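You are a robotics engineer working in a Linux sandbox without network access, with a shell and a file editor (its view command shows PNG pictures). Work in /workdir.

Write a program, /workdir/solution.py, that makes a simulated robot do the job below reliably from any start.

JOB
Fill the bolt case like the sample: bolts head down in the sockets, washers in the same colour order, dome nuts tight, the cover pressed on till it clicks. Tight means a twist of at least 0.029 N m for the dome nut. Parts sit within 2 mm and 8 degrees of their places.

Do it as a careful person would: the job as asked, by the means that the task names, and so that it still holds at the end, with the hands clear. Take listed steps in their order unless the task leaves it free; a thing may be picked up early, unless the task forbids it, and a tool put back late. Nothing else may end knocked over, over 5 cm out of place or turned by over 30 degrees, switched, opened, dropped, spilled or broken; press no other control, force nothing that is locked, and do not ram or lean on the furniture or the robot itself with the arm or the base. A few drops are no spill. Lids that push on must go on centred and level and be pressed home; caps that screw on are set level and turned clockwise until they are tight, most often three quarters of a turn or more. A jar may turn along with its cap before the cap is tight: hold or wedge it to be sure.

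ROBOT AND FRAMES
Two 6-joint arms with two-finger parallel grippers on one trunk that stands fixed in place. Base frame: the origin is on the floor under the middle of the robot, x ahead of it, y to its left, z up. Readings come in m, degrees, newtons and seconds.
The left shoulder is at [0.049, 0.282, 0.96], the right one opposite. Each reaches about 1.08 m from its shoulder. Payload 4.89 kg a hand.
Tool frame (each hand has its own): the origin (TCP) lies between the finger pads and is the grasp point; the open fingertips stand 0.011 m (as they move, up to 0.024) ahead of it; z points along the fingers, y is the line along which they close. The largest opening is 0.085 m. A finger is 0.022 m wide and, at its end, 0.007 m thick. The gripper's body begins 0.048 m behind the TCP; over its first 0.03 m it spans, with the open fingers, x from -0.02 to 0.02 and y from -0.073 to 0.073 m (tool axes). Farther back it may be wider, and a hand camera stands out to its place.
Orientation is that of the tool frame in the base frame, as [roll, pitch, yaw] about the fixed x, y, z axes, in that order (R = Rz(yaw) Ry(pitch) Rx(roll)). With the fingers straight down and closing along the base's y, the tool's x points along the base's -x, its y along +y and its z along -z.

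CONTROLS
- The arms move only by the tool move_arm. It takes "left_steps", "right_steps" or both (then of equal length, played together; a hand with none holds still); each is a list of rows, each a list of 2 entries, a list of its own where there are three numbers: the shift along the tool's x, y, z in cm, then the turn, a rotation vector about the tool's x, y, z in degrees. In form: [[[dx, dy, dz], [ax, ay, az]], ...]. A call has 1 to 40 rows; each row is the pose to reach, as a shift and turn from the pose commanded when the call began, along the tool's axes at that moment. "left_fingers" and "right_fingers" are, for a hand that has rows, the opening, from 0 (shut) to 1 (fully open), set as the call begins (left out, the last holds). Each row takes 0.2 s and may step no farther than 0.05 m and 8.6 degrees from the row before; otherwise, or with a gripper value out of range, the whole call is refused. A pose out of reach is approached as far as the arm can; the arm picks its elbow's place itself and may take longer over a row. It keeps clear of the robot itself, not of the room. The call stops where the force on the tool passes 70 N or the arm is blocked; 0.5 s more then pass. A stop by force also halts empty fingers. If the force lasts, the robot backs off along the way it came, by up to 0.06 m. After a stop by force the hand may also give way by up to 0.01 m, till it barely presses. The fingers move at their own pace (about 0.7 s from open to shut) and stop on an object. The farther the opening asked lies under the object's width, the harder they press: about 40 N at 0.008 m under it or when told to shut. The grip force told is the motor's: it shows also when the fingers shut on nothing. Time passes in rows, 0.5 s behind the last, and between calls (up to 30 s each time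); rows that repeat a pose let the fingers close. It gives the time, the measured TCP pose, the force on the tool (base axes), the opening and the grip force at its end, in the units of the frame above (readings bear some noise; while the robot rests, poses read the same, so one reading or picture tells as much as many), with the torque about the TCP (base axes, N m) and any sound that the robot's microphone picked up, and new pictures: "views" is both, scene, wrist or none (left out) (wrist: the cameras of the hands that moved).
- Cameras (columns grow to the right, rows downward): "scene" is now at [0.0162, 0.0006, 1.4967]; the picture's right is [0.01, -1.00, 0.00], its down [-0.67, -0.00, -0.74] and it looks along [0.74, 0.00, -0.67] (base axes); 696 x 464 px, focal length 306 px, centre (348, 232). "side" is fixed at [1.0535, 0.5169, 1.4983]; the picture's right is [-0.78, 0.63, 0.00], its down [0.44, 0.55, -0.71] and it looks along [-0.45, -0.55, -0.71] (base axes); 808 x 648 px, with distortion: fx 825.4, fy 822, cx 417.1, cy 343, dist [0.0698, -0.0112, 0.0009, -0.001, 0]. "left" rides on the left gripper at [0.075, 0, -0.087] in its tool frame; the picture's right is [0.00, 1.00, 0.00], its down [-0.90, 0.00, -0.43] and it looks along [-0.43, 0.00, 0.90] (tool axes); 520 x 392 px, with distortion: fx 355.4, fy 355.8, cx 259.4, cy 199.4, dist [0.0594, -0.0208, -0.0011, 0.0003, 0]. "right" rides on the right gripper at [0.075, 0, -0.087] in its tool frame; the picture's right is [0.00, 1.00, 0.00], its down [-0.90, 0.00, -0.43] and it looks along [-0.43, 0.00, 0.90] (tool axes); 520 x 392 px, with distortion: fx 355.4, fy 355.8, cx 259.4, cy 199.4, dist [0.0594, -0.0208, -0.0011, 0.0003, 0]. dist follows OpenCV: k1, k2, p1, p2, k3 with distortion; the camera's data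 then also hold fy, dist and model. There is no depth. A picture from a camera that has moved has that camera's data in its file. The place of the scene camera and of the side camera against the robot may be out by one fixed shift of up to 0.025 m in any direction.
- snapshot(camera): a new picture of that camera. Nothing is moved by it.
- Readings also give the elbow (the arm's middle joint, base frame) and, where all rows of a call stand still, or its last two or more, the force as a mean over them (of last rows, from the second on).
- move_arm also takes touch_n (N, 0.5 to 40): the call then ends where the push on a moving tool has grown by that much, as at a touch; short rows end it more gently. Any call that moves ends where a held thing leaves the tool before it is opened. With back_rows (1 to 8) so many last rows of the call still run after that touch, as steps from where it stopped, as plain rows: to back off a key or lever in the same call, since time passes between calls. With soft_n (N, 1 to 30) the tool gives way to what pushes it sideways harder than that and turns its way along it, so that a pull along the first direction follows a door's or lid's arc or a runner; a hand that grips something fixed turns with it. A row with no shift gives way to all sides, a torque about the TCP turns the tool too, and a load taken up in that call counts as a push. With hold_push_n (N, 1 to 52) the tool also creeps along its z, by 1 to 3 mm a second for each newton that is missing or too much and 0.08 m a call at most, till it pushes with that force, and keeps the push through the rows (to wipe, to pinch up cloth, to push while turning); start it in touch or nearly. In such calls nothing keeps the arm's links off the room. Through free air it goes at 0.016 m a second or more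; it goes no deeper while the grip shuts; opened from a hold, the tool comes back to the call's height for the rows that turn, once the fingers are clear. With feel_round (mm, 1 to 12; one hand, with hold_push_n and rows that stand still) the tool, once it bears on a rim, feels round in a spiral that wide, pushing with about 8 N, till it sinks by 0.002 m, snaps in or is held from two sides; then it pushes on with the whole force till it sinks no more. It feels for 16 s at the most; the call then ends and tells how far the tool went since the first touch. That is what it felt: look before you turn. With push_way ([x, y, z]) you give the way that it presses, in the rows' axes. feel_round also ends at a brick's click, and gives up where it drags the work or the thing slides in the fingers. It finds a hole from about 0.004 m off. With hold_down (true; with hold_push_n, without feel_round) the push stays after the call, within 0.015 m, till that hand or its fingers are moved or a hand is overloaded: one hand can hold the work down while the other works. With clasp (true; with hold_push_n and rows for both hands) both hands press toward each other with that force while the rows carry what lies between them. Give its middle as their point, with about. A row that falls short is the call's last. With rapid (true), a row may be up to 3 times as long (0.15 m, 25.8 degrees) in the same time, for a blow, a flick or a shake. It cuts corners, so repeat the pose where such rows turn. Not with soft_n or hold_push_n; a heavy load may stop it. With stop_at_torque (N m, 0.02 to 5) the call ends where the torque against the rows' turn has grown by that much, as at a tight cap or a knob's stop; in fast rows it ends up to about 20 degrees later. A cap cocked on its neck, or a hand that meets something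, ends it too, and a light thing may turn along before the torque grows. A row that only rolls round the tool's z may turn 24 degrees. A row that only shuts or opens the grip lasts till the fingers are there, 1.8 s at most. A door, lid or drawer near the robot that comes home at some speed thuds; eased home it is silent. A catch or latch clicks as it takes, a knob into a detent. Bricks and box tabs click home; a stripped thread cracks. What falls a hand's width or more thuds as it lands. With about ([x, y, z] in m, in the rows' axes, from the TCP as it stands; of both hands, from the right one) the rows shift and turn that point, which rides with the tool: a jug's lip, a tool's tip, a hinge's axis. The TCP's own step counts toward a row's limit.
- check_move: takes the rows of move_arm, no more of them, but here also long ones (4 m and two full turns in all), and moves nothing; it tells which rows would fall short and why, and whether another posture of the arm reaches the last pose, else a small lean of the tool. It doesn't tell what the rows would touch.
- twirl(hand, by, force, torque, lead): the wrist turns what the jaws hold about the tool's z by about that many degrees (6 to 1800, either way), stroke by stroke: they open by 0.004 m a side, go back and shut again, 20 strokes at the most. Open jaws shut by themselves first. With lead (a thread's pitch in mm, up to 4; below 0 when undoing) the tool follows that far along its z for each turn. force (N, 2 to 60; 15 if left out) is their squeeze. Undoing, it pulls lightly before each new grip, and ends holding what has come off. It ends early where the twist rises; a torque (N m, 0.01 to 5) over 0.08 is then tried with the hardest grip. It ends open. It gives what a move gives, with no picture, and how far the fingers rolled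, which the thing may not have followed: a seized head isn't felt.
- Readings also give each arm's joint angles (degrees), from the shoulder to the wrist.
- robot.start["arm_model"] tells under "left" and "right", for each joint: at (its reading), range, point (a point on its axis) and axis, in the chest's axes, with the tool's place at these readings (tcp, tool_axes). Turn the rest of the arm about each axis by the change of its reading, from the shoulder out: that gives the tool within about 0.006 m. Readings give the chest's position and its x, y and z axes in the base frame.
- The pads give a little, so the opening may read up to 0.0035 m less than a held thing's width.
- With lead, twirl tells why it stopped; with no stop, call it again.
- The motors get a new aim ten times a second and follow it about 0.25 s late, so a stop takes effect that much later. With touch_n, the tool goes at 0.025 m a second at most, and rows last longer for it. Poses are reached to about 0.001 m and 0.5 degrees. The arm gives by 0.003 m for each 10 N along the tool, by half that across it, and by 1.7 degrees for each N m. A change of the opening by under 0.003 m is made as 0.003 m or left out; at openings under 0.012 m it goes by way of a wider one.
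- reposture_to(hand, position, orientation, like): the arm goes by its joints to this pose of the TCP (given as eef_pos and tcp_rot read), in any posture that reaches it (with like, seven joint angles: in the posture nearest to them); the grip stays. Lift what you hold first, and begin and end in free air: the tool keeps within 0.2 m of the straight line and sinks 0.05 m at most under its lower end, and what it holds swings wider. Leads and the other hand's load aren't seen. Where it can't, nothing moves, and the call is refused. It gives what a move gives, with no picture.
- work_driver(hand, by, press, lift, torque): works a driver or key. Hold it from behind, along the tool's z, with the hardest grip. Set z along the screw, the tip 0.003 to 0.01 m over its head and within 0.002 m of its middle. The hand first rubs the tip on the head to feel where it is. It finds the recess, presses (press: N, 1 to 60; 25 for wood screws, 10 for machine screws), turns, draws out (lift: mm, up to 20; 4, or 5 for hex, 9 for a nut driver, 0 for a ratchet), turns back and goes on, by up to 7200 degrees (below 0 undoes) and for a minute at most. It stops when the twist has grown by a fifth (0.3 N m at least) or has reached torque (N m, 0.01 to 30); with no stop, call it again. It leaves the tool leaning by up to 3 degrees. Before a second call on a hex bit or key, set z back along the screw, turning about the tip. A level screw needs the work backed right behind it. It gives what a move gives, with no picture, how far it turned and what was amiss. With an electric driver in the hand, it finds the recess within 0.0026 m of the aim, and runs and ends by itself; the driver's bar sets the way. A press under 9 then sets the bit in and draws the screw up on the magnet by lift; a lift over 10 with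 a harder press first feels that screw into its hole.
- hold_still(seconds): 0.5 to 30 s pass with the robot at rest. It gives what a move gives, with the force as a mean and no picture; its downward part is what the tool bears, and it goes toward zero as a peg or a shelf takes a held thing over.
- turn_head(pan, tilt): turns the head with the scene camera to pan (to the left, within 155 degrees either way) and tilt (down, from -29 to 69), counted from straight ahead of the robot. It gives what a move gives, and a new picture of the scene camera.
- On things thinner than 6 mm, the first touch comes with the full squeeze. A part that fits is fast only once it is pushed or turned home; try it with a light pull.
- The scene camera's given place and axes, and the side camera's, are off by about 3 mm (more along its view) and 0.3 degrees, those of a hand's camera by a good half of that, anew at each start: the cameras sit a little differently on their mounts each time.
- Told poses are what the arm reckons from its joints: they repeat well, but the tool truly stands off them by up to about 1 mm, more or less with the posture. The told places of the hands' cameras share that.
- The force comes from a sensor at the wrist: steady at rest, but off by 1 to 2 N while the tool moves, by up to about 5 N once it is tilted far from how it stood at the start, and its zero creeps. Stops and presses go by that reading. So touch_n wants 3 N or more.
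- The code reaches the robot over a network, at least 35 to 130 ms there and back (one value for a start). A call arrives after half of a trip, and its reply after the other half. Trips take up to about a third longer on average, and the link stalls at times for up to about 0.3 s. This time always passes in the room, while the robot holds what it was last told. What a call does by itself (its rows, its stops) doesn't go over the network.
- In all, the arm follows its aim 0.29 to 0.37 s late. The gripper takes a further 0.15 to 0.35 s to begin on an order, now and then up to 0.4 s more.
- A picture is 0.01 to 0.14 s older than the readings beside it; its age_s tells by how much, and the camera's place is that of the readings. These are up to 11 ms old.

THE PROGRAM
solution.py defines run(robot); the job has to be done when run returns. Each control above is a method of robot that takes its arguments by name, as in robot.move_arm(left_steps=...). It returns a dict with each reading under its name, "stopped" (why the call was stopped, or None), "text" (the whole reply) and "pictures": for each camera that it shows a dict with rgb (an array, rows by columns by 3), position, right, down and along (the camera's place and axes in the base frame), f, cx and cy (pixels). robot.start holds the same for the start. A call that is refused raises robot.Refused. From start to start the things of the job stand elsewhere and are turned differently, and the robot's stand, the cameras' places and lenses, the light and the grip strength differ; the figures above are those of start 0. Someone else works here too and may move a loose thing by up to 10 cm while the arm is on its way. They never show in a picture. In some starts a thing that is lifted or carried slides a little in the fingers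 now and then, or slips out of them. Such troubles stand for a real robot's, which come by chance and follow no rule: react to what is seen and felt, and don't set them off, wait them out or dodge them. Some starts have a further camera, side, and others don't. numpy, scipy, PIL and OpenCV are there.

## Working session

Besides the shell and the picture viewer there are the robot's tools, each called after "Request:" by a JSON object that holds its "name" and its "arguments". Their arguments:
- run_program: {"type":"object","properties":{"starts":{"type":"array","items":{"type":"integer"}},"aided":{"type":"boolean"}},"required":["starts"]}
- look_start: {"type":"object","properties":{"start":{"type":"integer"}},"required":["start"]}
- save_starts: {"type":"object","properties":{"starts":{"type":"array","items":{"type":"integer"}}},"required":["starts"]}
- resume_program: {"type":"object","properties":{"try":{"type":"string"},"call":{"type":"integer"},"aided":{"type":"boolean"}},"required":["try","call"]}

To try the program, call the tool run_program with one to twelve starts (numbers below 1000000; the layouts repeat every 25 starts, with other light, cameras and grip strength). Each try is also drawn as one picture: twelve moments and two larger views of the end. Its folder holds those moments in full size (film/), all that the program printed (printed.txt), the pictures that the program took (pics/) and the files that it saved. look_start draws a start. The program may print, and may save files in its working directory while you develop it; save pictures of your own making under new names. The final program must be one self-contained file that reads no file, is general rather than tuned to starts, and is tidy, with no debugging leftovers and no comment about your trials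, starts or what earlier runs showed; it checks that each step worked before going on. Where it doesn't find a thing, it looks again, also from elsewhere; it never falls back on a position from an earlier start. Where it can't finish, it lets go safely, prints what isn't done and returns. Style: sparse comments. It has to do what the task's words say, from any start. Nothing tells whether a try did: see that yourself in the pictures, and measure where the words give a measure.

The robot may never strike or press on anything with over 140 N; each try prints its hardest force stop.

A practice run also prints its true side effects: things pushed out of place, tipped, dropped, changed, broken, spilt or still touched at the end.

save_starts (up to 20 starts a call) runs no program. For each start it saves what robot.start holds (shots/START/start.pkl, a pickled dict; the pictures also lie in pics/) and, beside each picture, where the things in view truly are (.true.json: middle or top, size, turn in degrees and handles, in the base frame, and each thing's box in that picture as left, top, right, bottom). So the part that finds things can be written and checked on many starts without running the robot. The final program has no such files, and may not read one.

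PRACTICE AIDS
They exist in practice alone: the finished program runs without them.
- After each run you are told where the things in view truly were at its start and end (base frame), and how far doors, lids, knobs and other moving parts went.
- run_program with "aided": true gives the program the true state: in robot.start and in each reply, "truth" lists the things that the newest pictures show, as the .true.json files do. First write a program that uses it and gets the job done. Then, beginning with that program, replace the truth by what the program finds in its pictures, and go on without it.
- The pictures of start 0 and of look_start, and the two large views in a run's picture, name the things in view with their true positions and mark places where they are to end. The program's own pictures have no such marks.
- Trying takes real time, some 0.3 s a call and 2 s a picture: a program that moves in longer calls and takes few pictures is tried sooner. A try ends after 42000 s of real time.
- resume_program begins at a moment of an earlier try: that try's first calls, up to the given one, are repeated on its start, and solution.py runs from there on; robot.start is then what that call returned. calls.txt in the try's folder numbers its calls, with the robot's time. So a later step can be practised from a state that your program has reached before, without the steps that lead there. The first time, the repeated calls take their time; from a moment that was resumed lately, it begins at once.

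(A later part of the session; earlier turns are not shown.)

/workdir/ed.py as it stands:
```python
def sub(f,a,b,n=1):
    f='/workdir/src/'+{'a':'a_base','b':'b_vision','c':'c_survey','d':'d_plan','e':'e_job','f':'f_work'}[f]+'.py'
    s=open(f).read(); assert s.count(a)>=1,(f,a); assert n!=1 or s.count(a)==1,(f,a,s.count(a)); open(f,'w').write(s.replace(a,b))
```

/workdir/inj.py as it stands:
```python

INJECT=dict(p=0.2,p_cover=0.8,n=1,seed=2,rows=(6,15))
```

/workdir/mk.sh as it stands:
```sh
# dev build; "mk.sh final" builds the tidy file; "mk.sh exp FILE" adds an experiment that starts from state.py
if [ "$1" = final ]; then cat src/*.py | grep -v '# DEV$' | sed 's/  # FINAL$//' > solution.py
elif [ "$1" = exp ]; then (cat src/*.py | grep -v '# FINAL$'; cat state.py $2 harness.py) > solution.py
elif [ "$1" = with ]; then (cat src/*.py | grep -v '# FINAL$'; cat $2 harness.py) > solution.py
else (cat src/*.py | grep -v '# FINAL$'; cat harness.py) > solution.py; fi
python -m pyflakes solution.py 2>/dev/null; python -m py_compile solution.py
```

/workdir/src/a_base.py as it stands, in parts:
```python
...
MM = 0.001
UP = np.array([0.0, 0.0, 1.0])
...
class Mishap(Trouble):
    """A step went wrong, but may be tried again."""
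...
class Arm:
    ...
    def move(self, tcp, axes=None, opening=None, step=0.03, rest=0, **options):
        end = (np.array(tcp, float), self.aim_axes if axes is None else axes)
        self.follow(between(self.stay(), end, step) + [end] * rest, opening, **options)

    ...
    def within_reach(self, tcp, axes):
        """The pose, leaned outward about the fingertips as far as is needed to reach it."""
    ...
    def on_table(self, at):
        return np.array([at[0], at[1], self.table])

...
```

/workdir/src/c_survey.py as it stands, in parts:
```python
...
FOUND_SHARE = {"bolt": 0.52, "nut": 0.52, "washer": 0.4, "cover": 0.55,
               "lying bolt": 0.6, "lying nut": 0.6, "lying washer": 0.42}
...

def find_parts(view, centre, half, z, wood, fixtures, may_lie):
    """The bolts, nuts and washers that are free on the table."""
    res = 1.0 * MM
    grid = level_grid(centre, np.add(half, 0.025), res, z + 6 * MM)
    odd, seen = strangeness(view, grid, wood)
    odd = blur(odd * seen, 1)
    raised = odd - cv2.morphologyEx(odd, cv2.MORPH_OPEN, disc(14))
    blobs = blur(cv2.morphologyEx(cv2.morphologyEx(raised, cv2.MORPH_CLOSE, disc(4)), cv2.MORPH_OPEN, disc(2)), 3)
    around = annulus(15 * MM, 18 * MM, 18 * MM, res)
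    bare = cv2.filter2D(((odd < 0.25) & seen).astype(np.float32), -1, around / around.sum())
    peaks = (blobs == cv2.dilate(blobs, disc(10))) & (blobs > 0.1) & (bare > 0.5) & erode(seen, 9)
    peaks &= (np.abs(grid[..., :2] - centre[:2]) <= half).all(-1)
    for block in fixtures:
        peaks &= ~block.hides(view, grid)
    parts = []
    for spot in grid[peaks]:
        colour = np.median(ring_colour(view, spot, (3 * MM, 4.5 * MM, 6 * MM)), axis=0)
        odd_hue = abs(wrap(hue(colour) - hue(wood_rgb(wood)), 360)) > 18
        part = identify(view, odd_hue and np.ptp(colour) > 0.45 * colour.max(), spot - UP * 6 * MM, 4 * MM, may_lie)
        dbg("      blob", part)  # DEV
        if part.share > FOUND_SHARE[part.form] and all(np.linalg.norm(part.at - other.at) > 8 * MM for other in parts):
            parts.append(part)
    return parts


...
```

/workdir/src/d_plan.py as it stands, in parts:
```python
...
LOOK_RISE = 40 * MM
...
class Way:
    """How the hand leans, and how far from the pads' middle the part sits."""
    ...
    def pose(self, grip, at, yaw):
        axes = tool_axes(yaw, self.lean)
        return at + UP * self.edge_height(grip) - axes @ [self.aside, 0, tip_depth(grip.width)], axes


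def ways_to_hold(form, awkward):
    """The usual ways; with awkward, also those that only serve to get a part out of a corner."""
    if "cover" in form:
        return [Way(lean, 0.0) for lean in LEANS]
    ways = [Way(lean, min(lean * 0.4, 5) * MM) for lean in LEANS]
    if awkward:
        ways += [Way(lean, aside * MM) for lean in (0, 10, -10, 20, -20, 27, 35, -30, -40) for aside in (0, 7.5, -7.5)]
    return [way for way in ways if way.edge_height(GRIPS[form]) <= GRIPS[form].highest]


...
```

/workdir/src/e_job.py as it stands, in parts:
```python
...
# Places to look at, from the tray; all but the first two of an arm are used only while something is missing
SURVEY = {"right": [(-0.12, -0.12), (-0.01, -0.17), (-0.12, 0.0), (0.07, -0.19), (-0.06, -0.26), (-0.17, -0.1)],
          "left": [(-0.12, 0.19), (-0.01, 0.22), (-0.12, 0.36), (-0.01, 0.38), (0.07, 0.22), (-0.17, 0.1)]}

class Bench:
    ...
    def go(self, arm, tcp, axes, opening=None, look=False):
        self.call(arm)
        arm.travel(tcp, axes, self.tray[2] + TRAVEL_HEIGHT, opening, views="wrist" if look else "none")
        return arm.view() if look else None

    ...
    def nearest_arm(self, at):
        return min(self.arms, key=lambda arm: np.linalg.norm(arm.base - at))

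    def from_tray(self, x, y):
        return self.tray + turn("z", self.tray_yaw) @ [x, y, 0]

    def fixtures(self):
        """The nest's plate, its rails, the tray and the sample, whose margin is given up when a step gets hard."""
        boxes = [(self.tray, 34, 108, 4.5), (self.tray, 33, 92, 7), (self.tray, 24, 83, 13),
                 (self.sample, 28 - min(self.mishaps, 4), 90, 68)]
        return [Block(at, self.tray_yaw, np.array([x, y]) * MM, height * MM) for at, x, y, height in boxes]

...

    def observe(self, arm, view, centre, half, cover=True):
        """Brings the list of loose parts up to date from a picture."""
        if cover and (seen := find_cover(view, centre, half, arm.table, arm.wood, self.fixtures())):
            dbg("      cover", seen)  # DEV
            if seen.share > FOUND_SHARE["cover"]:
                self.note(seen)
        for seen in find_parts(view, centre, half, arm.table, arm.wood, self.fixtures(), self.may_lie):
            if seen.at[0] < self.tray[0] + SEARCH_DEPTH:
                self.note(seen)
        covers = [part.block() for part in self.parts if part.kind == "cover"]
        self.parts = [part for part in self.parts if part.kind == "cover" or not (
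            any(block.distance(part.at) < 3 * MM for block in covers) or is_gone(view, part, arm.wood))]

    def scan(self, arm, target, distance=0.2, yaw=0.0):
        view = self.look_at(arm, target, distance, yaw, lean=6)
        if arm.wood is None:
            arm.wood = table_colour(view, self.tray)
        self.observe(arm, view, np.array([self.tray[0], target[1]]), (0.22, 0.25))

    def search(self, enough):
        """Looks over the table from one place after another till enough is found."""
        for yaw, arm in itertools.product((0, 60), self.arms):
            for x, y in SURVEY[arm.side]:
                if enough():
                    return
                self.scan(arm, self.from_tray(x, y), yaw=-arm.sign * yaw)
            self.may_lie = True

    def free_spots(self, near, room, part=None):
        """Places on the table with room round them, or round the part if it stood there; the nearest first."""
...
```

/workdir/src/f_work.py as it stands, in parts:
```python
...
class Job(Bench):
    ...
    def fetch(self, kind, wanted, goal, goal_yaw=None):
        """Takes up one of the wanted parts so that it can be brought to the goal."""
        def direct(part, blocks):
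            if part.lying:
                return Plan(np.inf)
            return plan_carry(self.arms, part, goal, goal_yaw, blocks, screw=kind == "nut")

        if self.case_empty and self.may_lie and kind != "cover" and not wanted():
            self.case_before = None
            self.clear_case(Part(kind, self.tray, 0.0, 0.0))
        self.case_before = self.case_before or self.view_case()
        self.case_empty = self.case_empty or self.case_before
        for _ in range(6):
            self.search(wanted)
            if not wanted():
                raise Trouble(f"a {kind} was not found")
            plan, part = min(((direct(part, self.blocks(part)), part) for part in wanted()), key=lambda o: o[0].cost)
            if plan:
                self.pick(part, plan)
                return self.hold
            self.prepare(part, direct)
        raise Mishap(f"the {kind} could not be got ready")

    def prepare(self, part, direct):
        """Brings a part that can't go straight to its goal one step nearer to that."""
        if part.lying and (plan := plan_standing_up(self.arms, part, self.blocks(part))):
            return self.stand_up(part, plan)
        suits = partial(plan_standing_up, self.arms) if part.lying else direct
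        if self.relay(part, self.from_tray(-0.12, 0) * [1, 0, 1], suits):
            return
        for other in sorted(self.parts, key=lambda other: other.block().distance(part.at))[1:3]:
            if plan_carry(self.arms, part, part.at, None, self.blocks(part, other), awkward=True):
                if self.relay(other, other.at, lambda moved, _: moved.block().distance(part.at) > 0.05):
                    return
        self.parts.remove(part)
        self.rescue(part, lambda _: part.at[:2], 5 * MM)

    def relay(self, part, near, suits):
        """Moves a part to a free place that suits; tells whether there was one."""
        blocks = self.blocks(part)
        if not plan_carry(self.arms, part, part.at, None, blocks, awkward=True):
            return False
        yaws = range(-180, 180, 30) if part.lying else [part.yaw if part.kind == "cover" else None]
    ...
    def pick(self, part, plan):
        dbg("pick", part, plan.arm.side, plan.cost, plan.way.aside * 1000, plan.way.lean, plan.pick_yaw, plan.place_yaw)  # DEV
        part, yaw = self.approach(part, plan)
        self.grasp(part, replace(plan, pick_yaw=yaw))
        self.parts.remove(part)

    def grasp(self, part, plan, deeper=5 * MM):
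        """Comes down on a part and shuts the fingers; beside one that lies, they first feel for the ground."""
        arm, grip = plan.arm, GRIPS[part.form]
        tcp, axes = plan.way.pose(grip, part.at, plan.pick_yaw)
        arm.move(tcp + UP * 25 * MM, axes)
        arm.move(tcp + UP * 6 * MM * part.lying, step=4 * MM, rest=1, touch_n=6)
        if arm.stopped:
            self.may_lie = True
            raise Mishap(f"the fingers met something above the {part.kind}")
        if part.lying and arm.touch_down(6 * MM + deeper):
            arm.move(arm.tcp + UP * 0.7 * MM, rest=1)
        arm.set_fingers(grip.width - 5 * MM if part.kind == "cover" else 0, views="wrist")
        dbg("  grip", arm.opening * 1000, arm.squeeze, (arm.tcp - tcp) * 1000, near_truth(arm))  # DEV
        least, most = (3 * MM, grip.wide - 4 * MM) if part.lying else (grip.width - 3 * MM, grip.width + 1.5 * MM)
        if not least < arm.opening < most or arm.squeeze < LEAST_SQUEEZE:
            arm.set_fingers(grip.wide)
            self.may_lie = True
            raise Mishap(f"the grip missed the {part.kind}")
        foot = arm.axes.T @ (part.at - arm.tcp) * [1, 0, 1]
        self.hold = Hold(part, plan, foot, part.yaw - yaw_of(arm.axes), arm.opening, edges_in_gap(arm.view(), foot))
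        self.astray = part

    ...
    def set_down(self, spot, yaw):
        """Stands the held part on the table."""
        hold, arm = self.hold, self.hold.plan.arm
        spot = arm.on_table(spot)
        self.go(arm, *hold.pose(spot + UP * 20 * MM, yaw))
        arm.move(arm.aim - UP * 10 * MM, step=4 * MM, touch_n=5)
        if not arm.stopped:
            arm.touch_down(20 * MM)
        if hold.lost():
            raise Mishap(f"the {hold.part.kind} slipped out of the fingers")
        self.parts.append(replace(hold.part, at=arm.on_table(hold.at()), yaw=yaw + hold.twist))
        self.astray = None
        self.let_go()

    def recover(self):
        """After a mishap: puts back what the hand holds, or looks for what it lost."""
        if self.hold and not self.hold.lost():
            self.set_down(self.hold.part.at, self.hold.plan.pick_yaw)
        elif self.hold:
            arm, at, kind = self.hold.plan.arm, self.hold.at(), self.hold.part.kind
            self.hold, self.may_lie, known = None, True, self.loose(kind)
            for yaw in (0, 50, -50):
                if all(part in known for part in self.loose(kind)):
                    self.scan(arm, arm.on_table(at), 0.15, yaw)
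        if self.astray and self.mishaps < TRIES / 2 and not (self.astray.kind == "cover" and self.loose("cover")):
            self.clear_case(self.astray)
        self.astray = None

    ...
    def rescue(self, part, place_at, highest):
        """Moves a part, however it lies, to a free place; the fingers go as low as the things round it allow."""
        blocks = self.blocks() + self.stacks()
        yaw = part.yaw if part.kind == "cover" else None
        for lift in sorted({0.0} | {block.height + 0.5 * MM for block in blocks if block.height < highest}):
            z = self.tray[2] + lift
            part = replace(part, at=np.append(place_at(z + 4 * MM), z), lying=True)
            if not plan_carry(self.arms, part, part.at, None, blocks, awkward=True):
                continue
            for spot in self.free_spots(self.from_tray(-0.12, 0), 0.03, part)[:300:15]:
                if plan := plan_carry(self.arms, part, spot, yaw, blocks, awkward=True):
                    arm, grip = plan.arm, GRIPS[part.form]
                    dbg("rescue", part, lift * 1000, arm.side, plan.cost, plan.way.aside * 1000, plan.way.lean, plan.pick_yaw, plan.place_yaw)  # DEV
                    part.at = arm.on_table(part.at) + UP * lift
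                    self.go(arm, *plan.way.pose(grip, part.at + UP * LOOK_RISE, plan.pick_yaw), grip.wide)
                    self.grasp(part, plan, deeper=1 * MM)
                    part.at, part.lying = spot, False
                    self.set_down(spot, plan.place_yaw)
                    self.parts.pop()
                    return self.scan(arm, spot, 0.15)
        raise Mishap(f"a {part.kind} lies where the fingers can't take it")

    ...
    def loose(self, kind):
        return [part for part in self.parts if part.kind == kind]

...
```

```bash
cd /workdir && cp -r src src_033 && cat > e1.py <<'E'
from ed import sub
sub('c','def find_parts(view, centre, half, z, wood, fixtures, may_lie):\n    """The bolts, nuts and washers that are free on the table."""','def find_parts(view, centre, half, z, wood, fixtures, may_lie, leniency):\n    """The bolts, nuts and washers that are free on the table."""')
sub('c','''        if part.share > FOUND_SHARE[part.form] and all(np.linalg.norm(part.at - other.at) > 8 * MM for other in parts):
''','''        apart = all(np.linalg.norm(part.at - other.at) > 8 * MM for other in parts)
        if apart and part.share > FOUND_SHARE[part.form] - leniency:
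''')
sub('e','def observe(self, arm, view, centre, half, cover=True):','def observe(self, arm, view, centre, half, cover=True, leniency=0.0):')
sub('e','self.fixtures(), self.may_lie):','self.fixtures(), self.may_lie, leniency):')
sub('e','def scan(self, arm, target, distance=0.2, yaw=0.0):','def scan(self, arm, target, distance=0.2, yaw=0.0, leniency=0.0):')
sub('e','(0.22, 0.25))','(0.22, 0.25), leniency=leniency)')
sub('e','''        for yaw, arm in itertools.product((0, 60), self.arms):''','''        for (yaw, leniency), arm in itertools.product([(0, 0.0), (60, 0.04), (-20, 0.12)], self.arms):''')
sub('e','yaw=-arm.sign * yaw)','yaw=-arm.sign * yaw, leniency=leniency)')
sub('e','''SURVEY = {"right": [(-0.12, -0.12), (-0.01, -0.17), (-0.12, 0.0), (0.07, -0.19), (-0.06, -0.26), (-0.17, -0.1)],
          "left": [(-0.12, 0.19), (-0.01, 0.22), (-0.12, 0.36), (-0.01, 0.38), (0.07, 0.22), (-0.17, 0.1)]}''','''SURVEY = {"right": [(-0.12, -0.12), (-0.01, -0.17), (-0.12, 0.0), (0.07, -0.19), (-0.06, -0.26), (0.0, -0.03)],
          "left": [(-0.12, 0.19), (-0.01, 0.22), (-0.12, 0.36), (-0.01, 0.38), (0.07, 0.22), (-0.02, 0.05)]}''')
sub('f','''        for _ in range(6):
            self.search(wanted)''','''        for tried in range(7):
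            self.search(wanted)''')
sub('f','''            self.prepare(part, direct)
''','''            if tried:
                self.prepare(part, direct)
            else:
                self.scan(self.nearest_arm(self.tray), self.from_tray(-0.06, 0))
''')
sub('f','''        self.grasp(part, replace(plan, pick_yaw=yaw))
        self.parts.remove(part)
''','''        self.parts.remove(part)
        self.grasp(part, replace(plan, pick_yaw=yaw))

    def look_again(self, arm, part, why):
        self.may_lie = True
        self.scan(arm, arm.on_table(part.at), 0.17)
        return Mishap(why)
''')
sub('f','''        arm.move(tcp + UP * 25 * MM, axes)
        arm.move(tcp + UP * 6 * MM * part.lying, step=4 * MM, rest=1, touch_n=6)
        if arm.stopped:
            self.may_lie = True
            raise Mishap(f"the fingers met something above the {part.kind}")
''','''        arm.move(tcp + UP * 34 * MM, axes)
        arm.move(tcp + UP * 6 * MM * part.lying, step=4 * MM, rest=1, touch_n=6)
        if arm.stopped:
            raise self.look_again(arm, part, f"the fingers met something above the {part.kind}")
''')
sub('f','''            self.may_lie = True
            raise Mishap(f"the grip missed the {part.kind}")
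''','''            raise self.look_again(arm, part, f"the grip missed the {part.kind}")
''')
sub('f','''        self.go(arm, *hold.pose(spot + UP * 20 * MM, yaw))
        arm.move(arm.aim - UP * 10 * MM, step=4 * MM, touch_n=5)
''','''        self.go(arm, *hold.pose(spot + UP * LOOK_RISE, yaw))
        arm.move(hold.pose(spot + UP * 10 * MM, yaw)[0], step=4 * MM, touch_n=5)
''')
sub('f','''            for yaw in (0, 50, -50):
                if all(part in known for part in self.loose(kind)):
                    self.scan(arm, arm.on_table(at), 0.15, yaw)
''','''            for yaw, leniency in ((0, 0.0), (50, 0.04), (-50, 0.08)):
                if all(part in known for part in self.loose(kind)):
                    self.scan(arm, arm.on_table(at), 0.15, yaw, leniency)
''')
sub('f','self.grasp(part, plan, deeper=1 * MM)','self.grasp(part, plan, deeper=max(1, 2 * self.mishaps - 3) * MM)')
sub('d','''        ways += [Way(lean, aside * MM) for lean in (0, 10, -10, 20, -20, 27, 35, -30, -40) for aside in (0, 7.5, -7.5)]
''','''        leans = (0, 6, 10, -10, 20, -20, 27, 35, -30, -40)
        ways += [Way(lean, aside * MM) for lean in leans for aside in (0, 7.5, -7.5)]
''')
E
python e1.py; grep -n "def look_at" -A10 src/e_job.py | head -3; sh mk.sh
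```

```text
34:    def look_at(self, arm, target, distance, yaw=0.0, lean=0.0):
35-        """A picture with the open hand pointing at the target, leaned outward as far as its reach needs."""
36-        across = np.cross(target - arm.base, UP)
```

```bash
cd /workdir && python - <<'E'
from ed import sub
sub('f','''        self.may_lie = True
        self.scan(arm, arm.on_table(part.at), 0.17)
''','''        self.may_lie = True
        arm.move(*arm.within_reach(arm.aim + UP * 25 * MM, arm.aim_axes), step=0.012)
        self.scan(arm, arm.on_table(part.at), 0.17)
''')
E
echo "
INJECT=dict(p=0.22,p_cover=0.0,n=1,seed=3,rows=(6,14))" > inj.py; sh mk.sh with inj.py; rm runs/032*/log.pkl
```

```text
(no output)
```

Request:
{"name": "run_program", "arguments": {"starts": [13,14,15,16,17,19,20,21], "aided": true}}

```text
start 13: the program ran to its end; ended at 934 s after 165 calls; force stops 0; side effects: none; picture: runs/034_start13/film.png
truly, at the start (base frame, m): short plate bolt middle [0.805, 0.246, 0.808], turned 135.0 degrees; blue trim washer middle [0.783, 0.134, 0.803], turned -154.0 degrees; short plate bolt middle [0.853, -0.249, 0.808], turned 125.0 degrees; red trim washer middle [0.82, 0.182, 0.803], turned -92.0 degrees; short plate bolt middle [0.721, -0.06, 0.808], turned -137.0 degrees; purple trim washer middle [0.909, 0.196, 0.803], turned 71.0 degrees; short plate bolt middle [0.879, 0.156, 0.808], turned -44.0 degrees; green trim washer middle [0.968, 0.097, 0.803], turned -19.0 degrees; dome nut middle [0.732, -0.021, 0.806], turned 0.0 degrees; dome nut middle [0.783, -0.093, 0.806], turned -114.0 degrees; dome nut middle [0.774, -0.305, 0.806], turned 103.0 degrees; dome nut middle [0.764, -0.227, 0.806], turned 69.0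 degrees; clear case cover middle [0.848, 0.053, 0.817], turned 20.0 degrees; bolt case tray middle [0.85, -0.105, 0.81], turned -90.0 degrees; finished sample middle [0.945, -0.105, 0.834], turned -90.0 degrees
truly, at the end (base frame, m): short plate bolt middle [0.85, -0.048, 0.821], turned 90.0 degrees; blue trim washer middle [0.783, 0.134, 0.803], turned -154.0 degrees; short plate bolt middle [0.85, -0.124, 0.821], turned 152.0 degrees; red trim washer middle [0.82, 0.182, 0.803], turned -92.0 degrees; short plate bolt middle [0.85, -0.162, 0.821], turned -147.0 degrees; purple trim washer middle [0.909, 0.196, 0.803], turned 71.0 degrees; short plate bolt middle [0.85, -0.086, 0.821], turned -30.0 degrees; green trim washer middle [0.923, -0.002, 0.81], turned 176.0 degrees; dome nut middle [0.732, -0.021, 0.806], turned 0.0 degrees; dome nut middle [0.783, -0.093, 0.806], turned -114.0 degrees; dome nut middle [0.717, -0.234, 0.806], turned 104.0 degrees; dome nut middle [0.764, -0.227, 0.806], turned 69.0 degrees; clear case cover middle [0.855, 0.052, 0.817], turned 20.0 degrees
truly, parts that move: parcel scale tare button slides from 0 (shut) to 2 (open) mm: -0 at the start, -0 to -0 on the way, -0 at the end; navy box lid turns from 0 (shut) to 150 (open) degrees: -0 at the start, -0 to -0 on the way, -0 at the end
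Stopped: a washer lies where the fingers can't take it. Not done: washer 1, washer 2, washer 3, washer 4, nut 1, nut 2, nut 3, nut 4, set the cover on, press the cover home.

start 14: the program ran to its end; ended at 1461 s after 509 calls; force stops 0; side effects: none; picture: runs/034_start14/film.png
truly, at the start (base frame, m): short plate bolt middle [0.727, 0.263, 0.808], turned 143.0 degrees; blue trim washer middle [0.673, 0.19, 0.803], turned 129.0 degrees; short plate bolt middle [0.824, 0.122, 0.808], turned 135.0 degrees; red trim washer middle [0.813, 0.2, 0.803], turned -162.0 degrees; short plate bolt middle [0.623, -0.005, 0.808], turned -56.0 degrees; purple trim washer middle [0.682, 0.282, 0.803], turned -19.0 degrees; short plate bolt middle [0.805, -0.174, 0.808], turned -170.0 degrees; green trim washer middle [0.76, 0.208, 0.803], turned -177.0 degrees; dome nut middle [0.678, -0.236, 0.806], turned -137.0 degrees; dome nut middle [0.605, -0.145, 0.806], turned -78.0 degrees; dome nut middle [0.617, -0.078, 0.806], turned -171.0 degrees; dome nut middle [0.742, -0.172, 0.806], turned -113.0 degrees; clear case cover middle [0.67, -0.12, 0.817], turned 94.0 degrees; bolt case tray middle [0.75, -0.005, 0.81], turned -90.0 degrees
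truly, at the end (base frame, m): short plate bolt middle [0.75, 0.014, 0.821], turned 27.0 degrees; blue trim washer middle [0.75, 0.052, 0.82], turned 0.0 degrees; short plate bolt middle [0.75, 0.052, 0.821], turned 87.0 degrees; red trim washer middle [0.75, 0.014, 0.82], turned 74.0 degrees; short plate bolt middle [0.75, -0.024, 0.821], turned -153.0 degrees; purple trim washer middle [0.75, -0.025, 0.82], turned -157.0 degrees; short plate bolt middle [0.75, -0.062, 0.821], turned 28.0 degrees; green trim washer middle [0.75, -0.062, 0.82], turned 18.0 degrees; dome nut middle [0.75, 0.014, 0.829], turned 72.0 degrees; dome nut middle [0.75, -0.062, 0.829], turned 86.0 degrees; dome nut middle [0.75, 0.052, 0.829], turned -3.0 degrees; dome nut middle [0.75, -0.024, 0.829], turned 102.0 degrees; clear case cover middle [0.75, -0.005, 0.824], turned 90.0 degrees
truly, parts that move: parcel scale tare button slides from 0 (shut) to 2 (open) mm: -0 at the start, -0 to -0 on the way, -0 at the end
The case is filled and closed.

start 15: the program ran to its end; ended at 1272 s after 472 calls; force stops 0; side effects: none; picture: runs/034_start15/film.png
truly, at the start (base frame, m): short plate bolt middle [0.699, 0.096, 0.808], turned -157.0 degrees; blue trim washer middle [0.726, 0.053, 0.803], turned -157.0 degrees; short plate bolt middle [0.842, 0.068, 0.808], turned -116.0 degrees; red trim washer middle [0.681, -0.255, 0.803], turned -74.0 degrees; short plate bolt middle [0.809, 0.044, 0.808], turned -157.0 degrees; purple trim washer middle [0.744, 0.197, 0.803], turned -129.0 degrees; short plate bolt middle [0.679, 0.059, 0.808], turned -47.0 degrees; green trim washer middle [0.632, 0.111, 0.803], turned -56.0 degrees; dome nut middle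 [0.627, -0.267, 0.806], turned -91.0 degrees; dome nut middle [0.782, -0.351, 0.806], turned -80.0 degrees; dome nut middle [0.646, 0.03, 0.806], turned -106.0 degrees; dome nut middle [0.615, -0.109, 0.806], turned -33.0 degrees; clear case cover middle [0.668, -0.077, 0.817], turned -87.0 degrees; bolt case tray middle [0.75, -0.105, 0.81], turned -90.0 degrees; finished sample middle [0.845, -0.105, 0.834], turned -90.0 degrees
truly, at the end (base frame, m): short plate bolt middle [0.75, -0.162, 0.821], turned 28.0 degrees; blue trim washer middle [0.75, -0.049, 0.82], turned 6.0 degrees; short plate bolt middle [0.75, -0.086, 0.821], turned 28.0 degrees; red trim washer middle [0.75, -0.087, 0.82], turned 122.0 degrees; short plate bolt middle [0.75, -0.124, 0.821], turned 88.0 degrees; purple trim washer middle [0.75, -0.125, 0.82], turned 95.0 degrees; short plate bolt middle [0.75, -0.048, 0.821], turned 147.0 degrees; green trim washer middle [0.75, -0.162, 0.82], turned -26.0 degrees; dome nut middle [0.75, -0.162, 0.829], turned 70.0 degrees; dome nut middle [0.75, -0.086, 0.829], turned 73.0 degrees; dome nut middle [0.75, -0.124, 0.829], turned 107.0 degrees; dome nut middle [0.75, -0.048, 0.829], turned 150.0 degrees; clear case cover middle [0.75, -0.105, 0.824], turned -90.0 degrees
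truly, parts that move: parcel scale tare button slides from 0 (shut) to 2 (open) mm: -0 at the start, -0 to -0 on the way, -0 at the end; navy box lid turns from 0 (shut) to 150 (open) degrees: -0 at the start, -0 to -0 on the way, -0 at the end
The case is filled and closed.

start 16: the program ran to its end; ended at 4016 s after 435 calls; force stops 0; side effects: none; picture: runs/034_start16/film.png
truly, at the start (base frame, m): short plate bolt middle [0.911, 0.19, 0.808], turned -94.0 degrees; blue trim washer middle [0.828, 0.235, 0.803], turned 81.0 degrees; short plate bolt middle [0.896, 0.316, 0.808], turned -26.0 degrees; red trim washer middle [0.771, 0.398, 0.803], turned 50.0 degrees; short plate bolt middle [0.847, -0.006, 0.808], turned 161.0 degrees; purple trim washer middle [0.68, 0.271, 0.803], turned 20.0 degrees; short plate bolt middle [0.906, -0.081, 0.808], turned 97.0 degrees; green trim washer middle [0.84, 0.179, 0.803], turned -135.0 degrees; dome nut middle [0.792, 0.245, 0.806], turned 65.0 degrees; dome nut middle [0.848, -0.111, 0.806], turned 4.0 degrees; dome nut middle [0.719, -0.111, 0.806], turned -50.0 degrees; dome nut middle [0.869, -0.19, 0.806], turned 21.0 degrees; clear case cover middle [0.694, 0.063, 0.817], turned -83.0 degrees; bolt case tray middle [0.8, 0.045, 0.81], turned -90.0 degrees
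truly, at the end (base frame, m): short plate bolt middle [0.8, 0.064, 0.821], turned 88.0 degrees; blue trim washer middle [0.828, 0.235, 0.803], turned 81.0 degrees; short plate bolt middle [0.85, 0.187, 0.808], turned -47.0 degrees; red trim washer middle [0.771, 0.398, 0.803], turned 50.0 degrees; short plate bolt middle [0.799, 0.026, 0.821], turned 149.0 degrees; purple trim washer middle [0.68, 0.271, 0.803], turned 20.0 degrees; short plate bolt middle [0.8, -0.012, 0.821], turned 32.0 degrees; green trim washer middle [0.84, 0.179, 0.803], turned -135.0 degrees; dome nut middle [0.792, 0.245, 0.806], turned 65.0 degrees; dome nut middle [0.848, -0.111, 0.806], turned 4.0 degrees; dome nut middle [0.719, -0.111, 0.806], turned -50.0 degrees; dome nut middle [0.869, -0.19, 0.806], turned 21.0 degrees; clear case cover middle [0.694, 0.063, 0.817], turned -83.0 degrees
truly, parts that move: parcel scale tare button slides from 0 (shut) to 2 (open) mm: -0 at the start, -0 to -0 on the way, -0 at the end; navy box lid turns from 0 (shut) to 150 (open) degrees: -0 at the start, -0 to -0 on the way, -0 at the end
Stopped: the bolt was a lying bolt at 273 degrees. Not done: bolt 4, washer 1, washer 2, washer 3, washer 4, nut 1, nut 2, nut 3, nut 4, set the cover on, press the cover home.

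start 17: the program ran to its end; ended at 1366 s after 528 calls; force stops 0; side effects: none; picture: runs/034_start17/film.png
truly, at the start (base frame, m): short plate bolt middle [0.896, 0.433, 0.808], turned -64.0 degrees; blue trim washer middle [0.934, 0.37, 0.803], turned -179.0 degrees; short plate bolt middle [1.003, 0.212, 0.808], turned -118.0 degrees; red trim washer middle [0.818, 0.25, 0.803], turned -108.0 degrees; short plate bolt middle [0.967, 0.285, 0.808], turned -158.0 degrees; purple trim washer middle [0.887, 0.307, 0.803], turned 67.0 degrees; short plate bolt middle [0.776, 0.255, 0.808], turned 141.0 degrees; green trim washer middle [0.897, 0.247, 0.803], turned 70.0 degrees; dome nut middle [0.927, -0.042, 0.806], turned 51.0 degrees; dome nut middle [0.847, -0.039, 0.806], turned 10.0 degrees; dome nut middle [0.83, -0.079, 0.806], turned 124.0 degrees; dome nut middle [0.979, -0.031, 0.806], turned 53.0 degrees; clear case cover middle [0.818, 0.08, 0.817], turned -92.0 degrees
truly, at the end (base frame, m): short plate bolt middle [0.9, 0.037, 0.821], turned 87.0 degrees; blue trim washer middle [0.901, 0.152, 0.82], turned -2.0 degrees; red trim washer middle [0.9, 0.114, 0.82], turned 53.0 degrees; short plate bolt middle [0.9, 0.113, 0.821], turned 27.0 degrees; purple trim washer middle [0.9, 0.076, 0.82], turned -19.0 degrees; short plate bolt middle [0.9, 0.075, 0.821], turned 26.0 degrees; green trim washer middle [0.899, 0.037, 0.82], turned -109.0 degrees; dome nut middle [0.9, 0.113, 0.829], turned 116.0 degrees; dome nut middle [0.9, 0.075, 0.829], turned -46.0 degrees; dome nut middle [0.9, 0.037, 0.829], turned -28.0 degrees; dome nut middle [0.9, 0.151, 0.829], turned 177.0 degrees; clear case cover middle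 [0.9, 0.094, 0.824], turned -90.0 degrees
truly, parts that move: parcel scale tare button slides from 0 (shut) to 2 (open) mm: -0 at the start, -0 to -0 on the way, -0 at the end; navy box lid turns from 0 (shut) to 150 (open) degrees: -0 at the start, -0 to -0 on the way, -0 at the end
The case is filled and closed.

start 19: the program ran to its end; ended at 1429 s after 499 calls; force stops 0; side effects: none; picture: runs/034_start19/film.png
truly, at the start (base frame, m): short plate bolt middle [0.792, 0.124, 0.808], turned 142.0 degrees; blue trim washer middle [0.748, 0.123, 0.803], turned 81.0 degrees; short plate bolt middle [0.668, 0.137, 0.808], turned -132.0 degrees; red trim washer middle [0.609, -0.074, 0.803], turned 144.0 degrees; short plate bolt middle [0.711, -0.214, 0.808], turned 125.0 degrees; purple trim washer middle [0.838, 0.096, 0.803], turned 146.0 degrees; short plate bolt middle [0.816, 0.162, 0.808], turned -10.0 degrees; green trim washer middle [0.689, 0.088, 0.803], turned 93.0 degrees; dome nut middle [0.761, -0.237, 0.806], turned -129.0 degrees; dome nut middle [0.717, -0.271, 0.806], turned 167.0 degrees; dome nut middle [0.802, -0.271, 0.806], turned -137.0 degrees; dome nut middle [0.812, -0.195, 0.806], turned 148.0 degrees; clear case cover middle [0.666, -0.055, 0.817], turned -91.0 degrees; bolt case tray middle [0.75, -0.055, 0.81], turned -90.0 degrees
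truly, at the end (base frame, m): short plate bolt middle [0.75, 0.002, 0.821], turned 27.0 degrees; blue trim washer middle [0.751, 0.002, 0.82], turned -97.0 degrees; short plate bolt middle [0.75, -0.074, 0.821], turned 28.0 degrees; red trim washer middle [0.75, -0.036, 0.82], turned 14.0 degrees; short plate bolt middle [0.75, -0.036, 0.821], turned 25.0 degrees; purple trim washer middle [0.75, -0.074, 0.82], turned -27.0 degrees; short plate bolt middle [0.75, -0.112, 0.821], turned 147.0 degrees; green trim washer middle [0.75, -0.112, 0.82], turned -104.0 degrees; dome nut middle [0.75, -0.112, 0.829], turned 10.0 degrees; dome nut middle [0.75, -0.074, 0.829], turned -32.0 degrees; dome nut middle [0.75, 0.002, 0.829], turned -2.0 degrees; dome nut middle [0.75, -0.036, 0.829], turned -19.0 degrees; clear case cover middle [0.75, -0.055, 0.824], turned -90.0 degrees
truly, parts that move: parcel scale tare button slides from 0 (shut) to 2 (open) mm: -0 at the start, -0 to -0 on the way, -0 at the end
The case is filled and closed.

start 20: the program ran to its end; ended at 1404 s after 498 calls; force stops 1, the hardest at 71 N; side effects: none; picture: runs/034_start20/film.png
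truly, at the start (base frame, m): short plate bolt middle [0.797, 0.202, 0.808], turned -97.0 degrees; blue trim washer middle [0.966, 0.177, 0.803], turned -173.0 degrees; short plate bolt middle [0.918, 0.18, 0.808], turned -32.0 degrees; red trim washer middle [0.873, 0.281, 0.803], turned -175.0 degrees; short plate bolt middle [0.811, 0.25, 0.808], turned -80.0 degrees; purple trim washer middle [0.865, 0.321, 0.803], turned -13.0 degrees; short plate bolt middle [0.958, 0.247, 0.808], turned -74.0 degrees; green trim washer middle [0.816, 0.34, 0.803], turned -122.0 degrees; dome nut middle [0.781, -0.06, 0.806], turned 84.0 degrees; dome nut middle [0.853, -0.116, 0.806], turned -103.0 degrees; dome nut middle [0.888, -0.094, 0.806], turned -74.0 degrees; dome nut middle [0.913, -0.137, 0.806], turned 105.0 degrees; clear case cover middle [0.813, 0.072, 0.817], turned -97.0 degrees
truly, at the end (base frame, m): short plate bolt middle [0.9, 0.064, 0.821], turned -154.0 degrees; blue trim washer middle [0.9, 0.102, 0.82], turned 78.0 degrees; short plate bolt middle [0.9, 0.026, 0.821], turned 148.0 degrees; red trim washer middle [0.9, 0.064, 0.82], turned 105.0 degrees; short plate bolt middle [0.9, 0.102, 0.821], turned 148.0 degrees; purple trim washer middle [0.9, 0.026, 0.82], turned 155.0 degrees; short plate bolt middle [0.9, -0.012, 0.821], turned 88.0 degrees; green trim washer middle [0.9, -0.012, 0.82], turned 49.0 degrees; dome nut middle [0.9, 0.102, 0.829], turned 120.0 degrees; dome nut middle [0.9, 0.026, 0.829], turned 93.0 degrees; dome nut middle [0.9, -0.012, 0.829], turned 140.0 degrees; dome nut middle [0.9, 0.064, 0.829], turned 97.0 degrees; clear case cover middle [0.9, 0.045, 0.824], turned -90.0 degrees
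truly, parts that move: parcel scale tare button slides from 0 (shut) to 2 (open) mm: -0 at the start, -0 to -0 on the way, -0 at the end
The case is filled and closed.

start 21: the program ran to its end; ended at 1906 s after 630 calls; force stops 0; side effects: none; picture: runs/034_start21/film.png
truly, at the start (base frame, m): short plate bolt middle [0.863, -0.121, 0.808], turned 99.0 degrees; blue trim washer middle [0.946, 0.23, 0.803], turned -136.0 degrees; short plate bolt middle [0.915, -0.107, 0.808], turned 9.0 degrees; red trim washer middle [0.947, 0.187, 0.803], turned -147.0 degrees; short plate bolt middle [0.933, 0.313, 0.808], turned 133.0 degrees; purple trim washer middle [0.807, 0.242, 0.803], turned 16.0 degrees; short plate bolt middle [0.807, 0.157, 0.808], turned -108.0 degrees; green trim washer middle [0.846, 0.157, 0.803], turned -27.0 degrees; dome nut middle [0.896, -0.142, 0.806], turned 23.0 degrees; dome nut middle [0.772, -0.14, 0.806], turned -95.0 degrees; dome nut middle [0.985, 0.156, 0.806], turned 8.0 degrees; dome nut middle [0.84, -0.077, 0.806], turned -120.0 degrees; clear case cover middle [0.811, 0.045, 0.817], turned -90.0 degrees; bolt case tray middle [0.9, 0.045, 0.81], turned -90.0 degrees
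truly, at the end (base frame, m): short plate bolt middle [0.9, -0.012, 0.821], turned 88.0 degrees; blue trim washer middle [0.9, 0.102, 0.82], turned 42.0 degrees; short plate bolt middle [0.9, 0.102, 0.821], turned -153.0 degrees; red trim washer middle [0.9, 0.064, 0.82], turned -67.0 degrees; short plate bolt middle [0.9, 0.026, 0.821], turned -33.0 degrees; purple trim washer middle [0.9, 0.025, 0.82], turned -170.0 degrees; short plate bolt middle [0.9, 0.064, 0.821], turned 148.0 degrees; green trim washer middle [0.9, -0.012, 0.82], turned 21.0 degrees; dome nut middle [0.9, -0.012, 0.829], turned 77.0 degrees; dome nut middle [0.9, 0.026, 0.829], turned 91.0 degrees; dome nut middle [0.9, 0.064, 0.829], turned -156.0 degrees; dome nut middle [0.9, 0.102, 0.829], turned -61.0 degrees; clear case cover middle [0.9, 0.045, 0.824], turned -90.0 degrees
truly, parts that move: parcel scale tare button slides from 0 (shut) to 2 (open) mm: -0 at the start, -0 to -0 on the way, -0 at the end
The case is filled and closed.
```

```bash
cd /workdir && grep -n STOPPED runs/034_start20/debug.txt | head; cat g.sh; cat mk.sh; wc -l src/*.py
```

```text
64:[27] STOPPED stopped in row 2 (left hand): the force on the tool passed its limit at 71 N (the readings are from after the stop); the commanded pose is now the measured one
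# g.sh run from to: the main events
awk -F'[][]' -v a=${2:-0} -v b=${3:-99999} '$2>=a && $2<=b' runs/$1/debug.txt | grep -E 'INJECTED|MISHAP|STOPPED|HEARD|relay|stray|rescue|pick|grip |look |==|felt|bolt tip|nut top' | sed 's/  */ /g; s/hue 0 //; s/the .* arm injected drop/inj/' | grep -v 'MISHAP inj' | cut -c1-${4:-140}
# dev build; "mk.sh final" builds the tidy file; "mk.sh exp FILE" adds an experiment that starts from state.py
if [ "$1" = final ]; then cat src/*.py | grep -v '# DEV$' | sed 's/  # FINAL$//' > solution.py
elif [ "$1" = exp ]; then (cat src/*.py | grep -v '# FINAL$'; cat state.py $2 harness.py) > solution.py
elif [ "$1" = with ]; then (cat src/*.py | grep -v '# FINAL$'; cat $2 harness.py) > solution.py
else (cat src/*.py | grep -v '# FINAL$'; cat harness.py) > solution.py; fi
python -m pyflakes solution.py 2>/dev/null; python -m py_compile solution.py
  269 src/a_base.py
  183 src/b_vision.py
  322 src/c_survey.py
  142 src/d_plan.py
  198 src/e_job.py
  513 src/f_work.py
 1627 total
```

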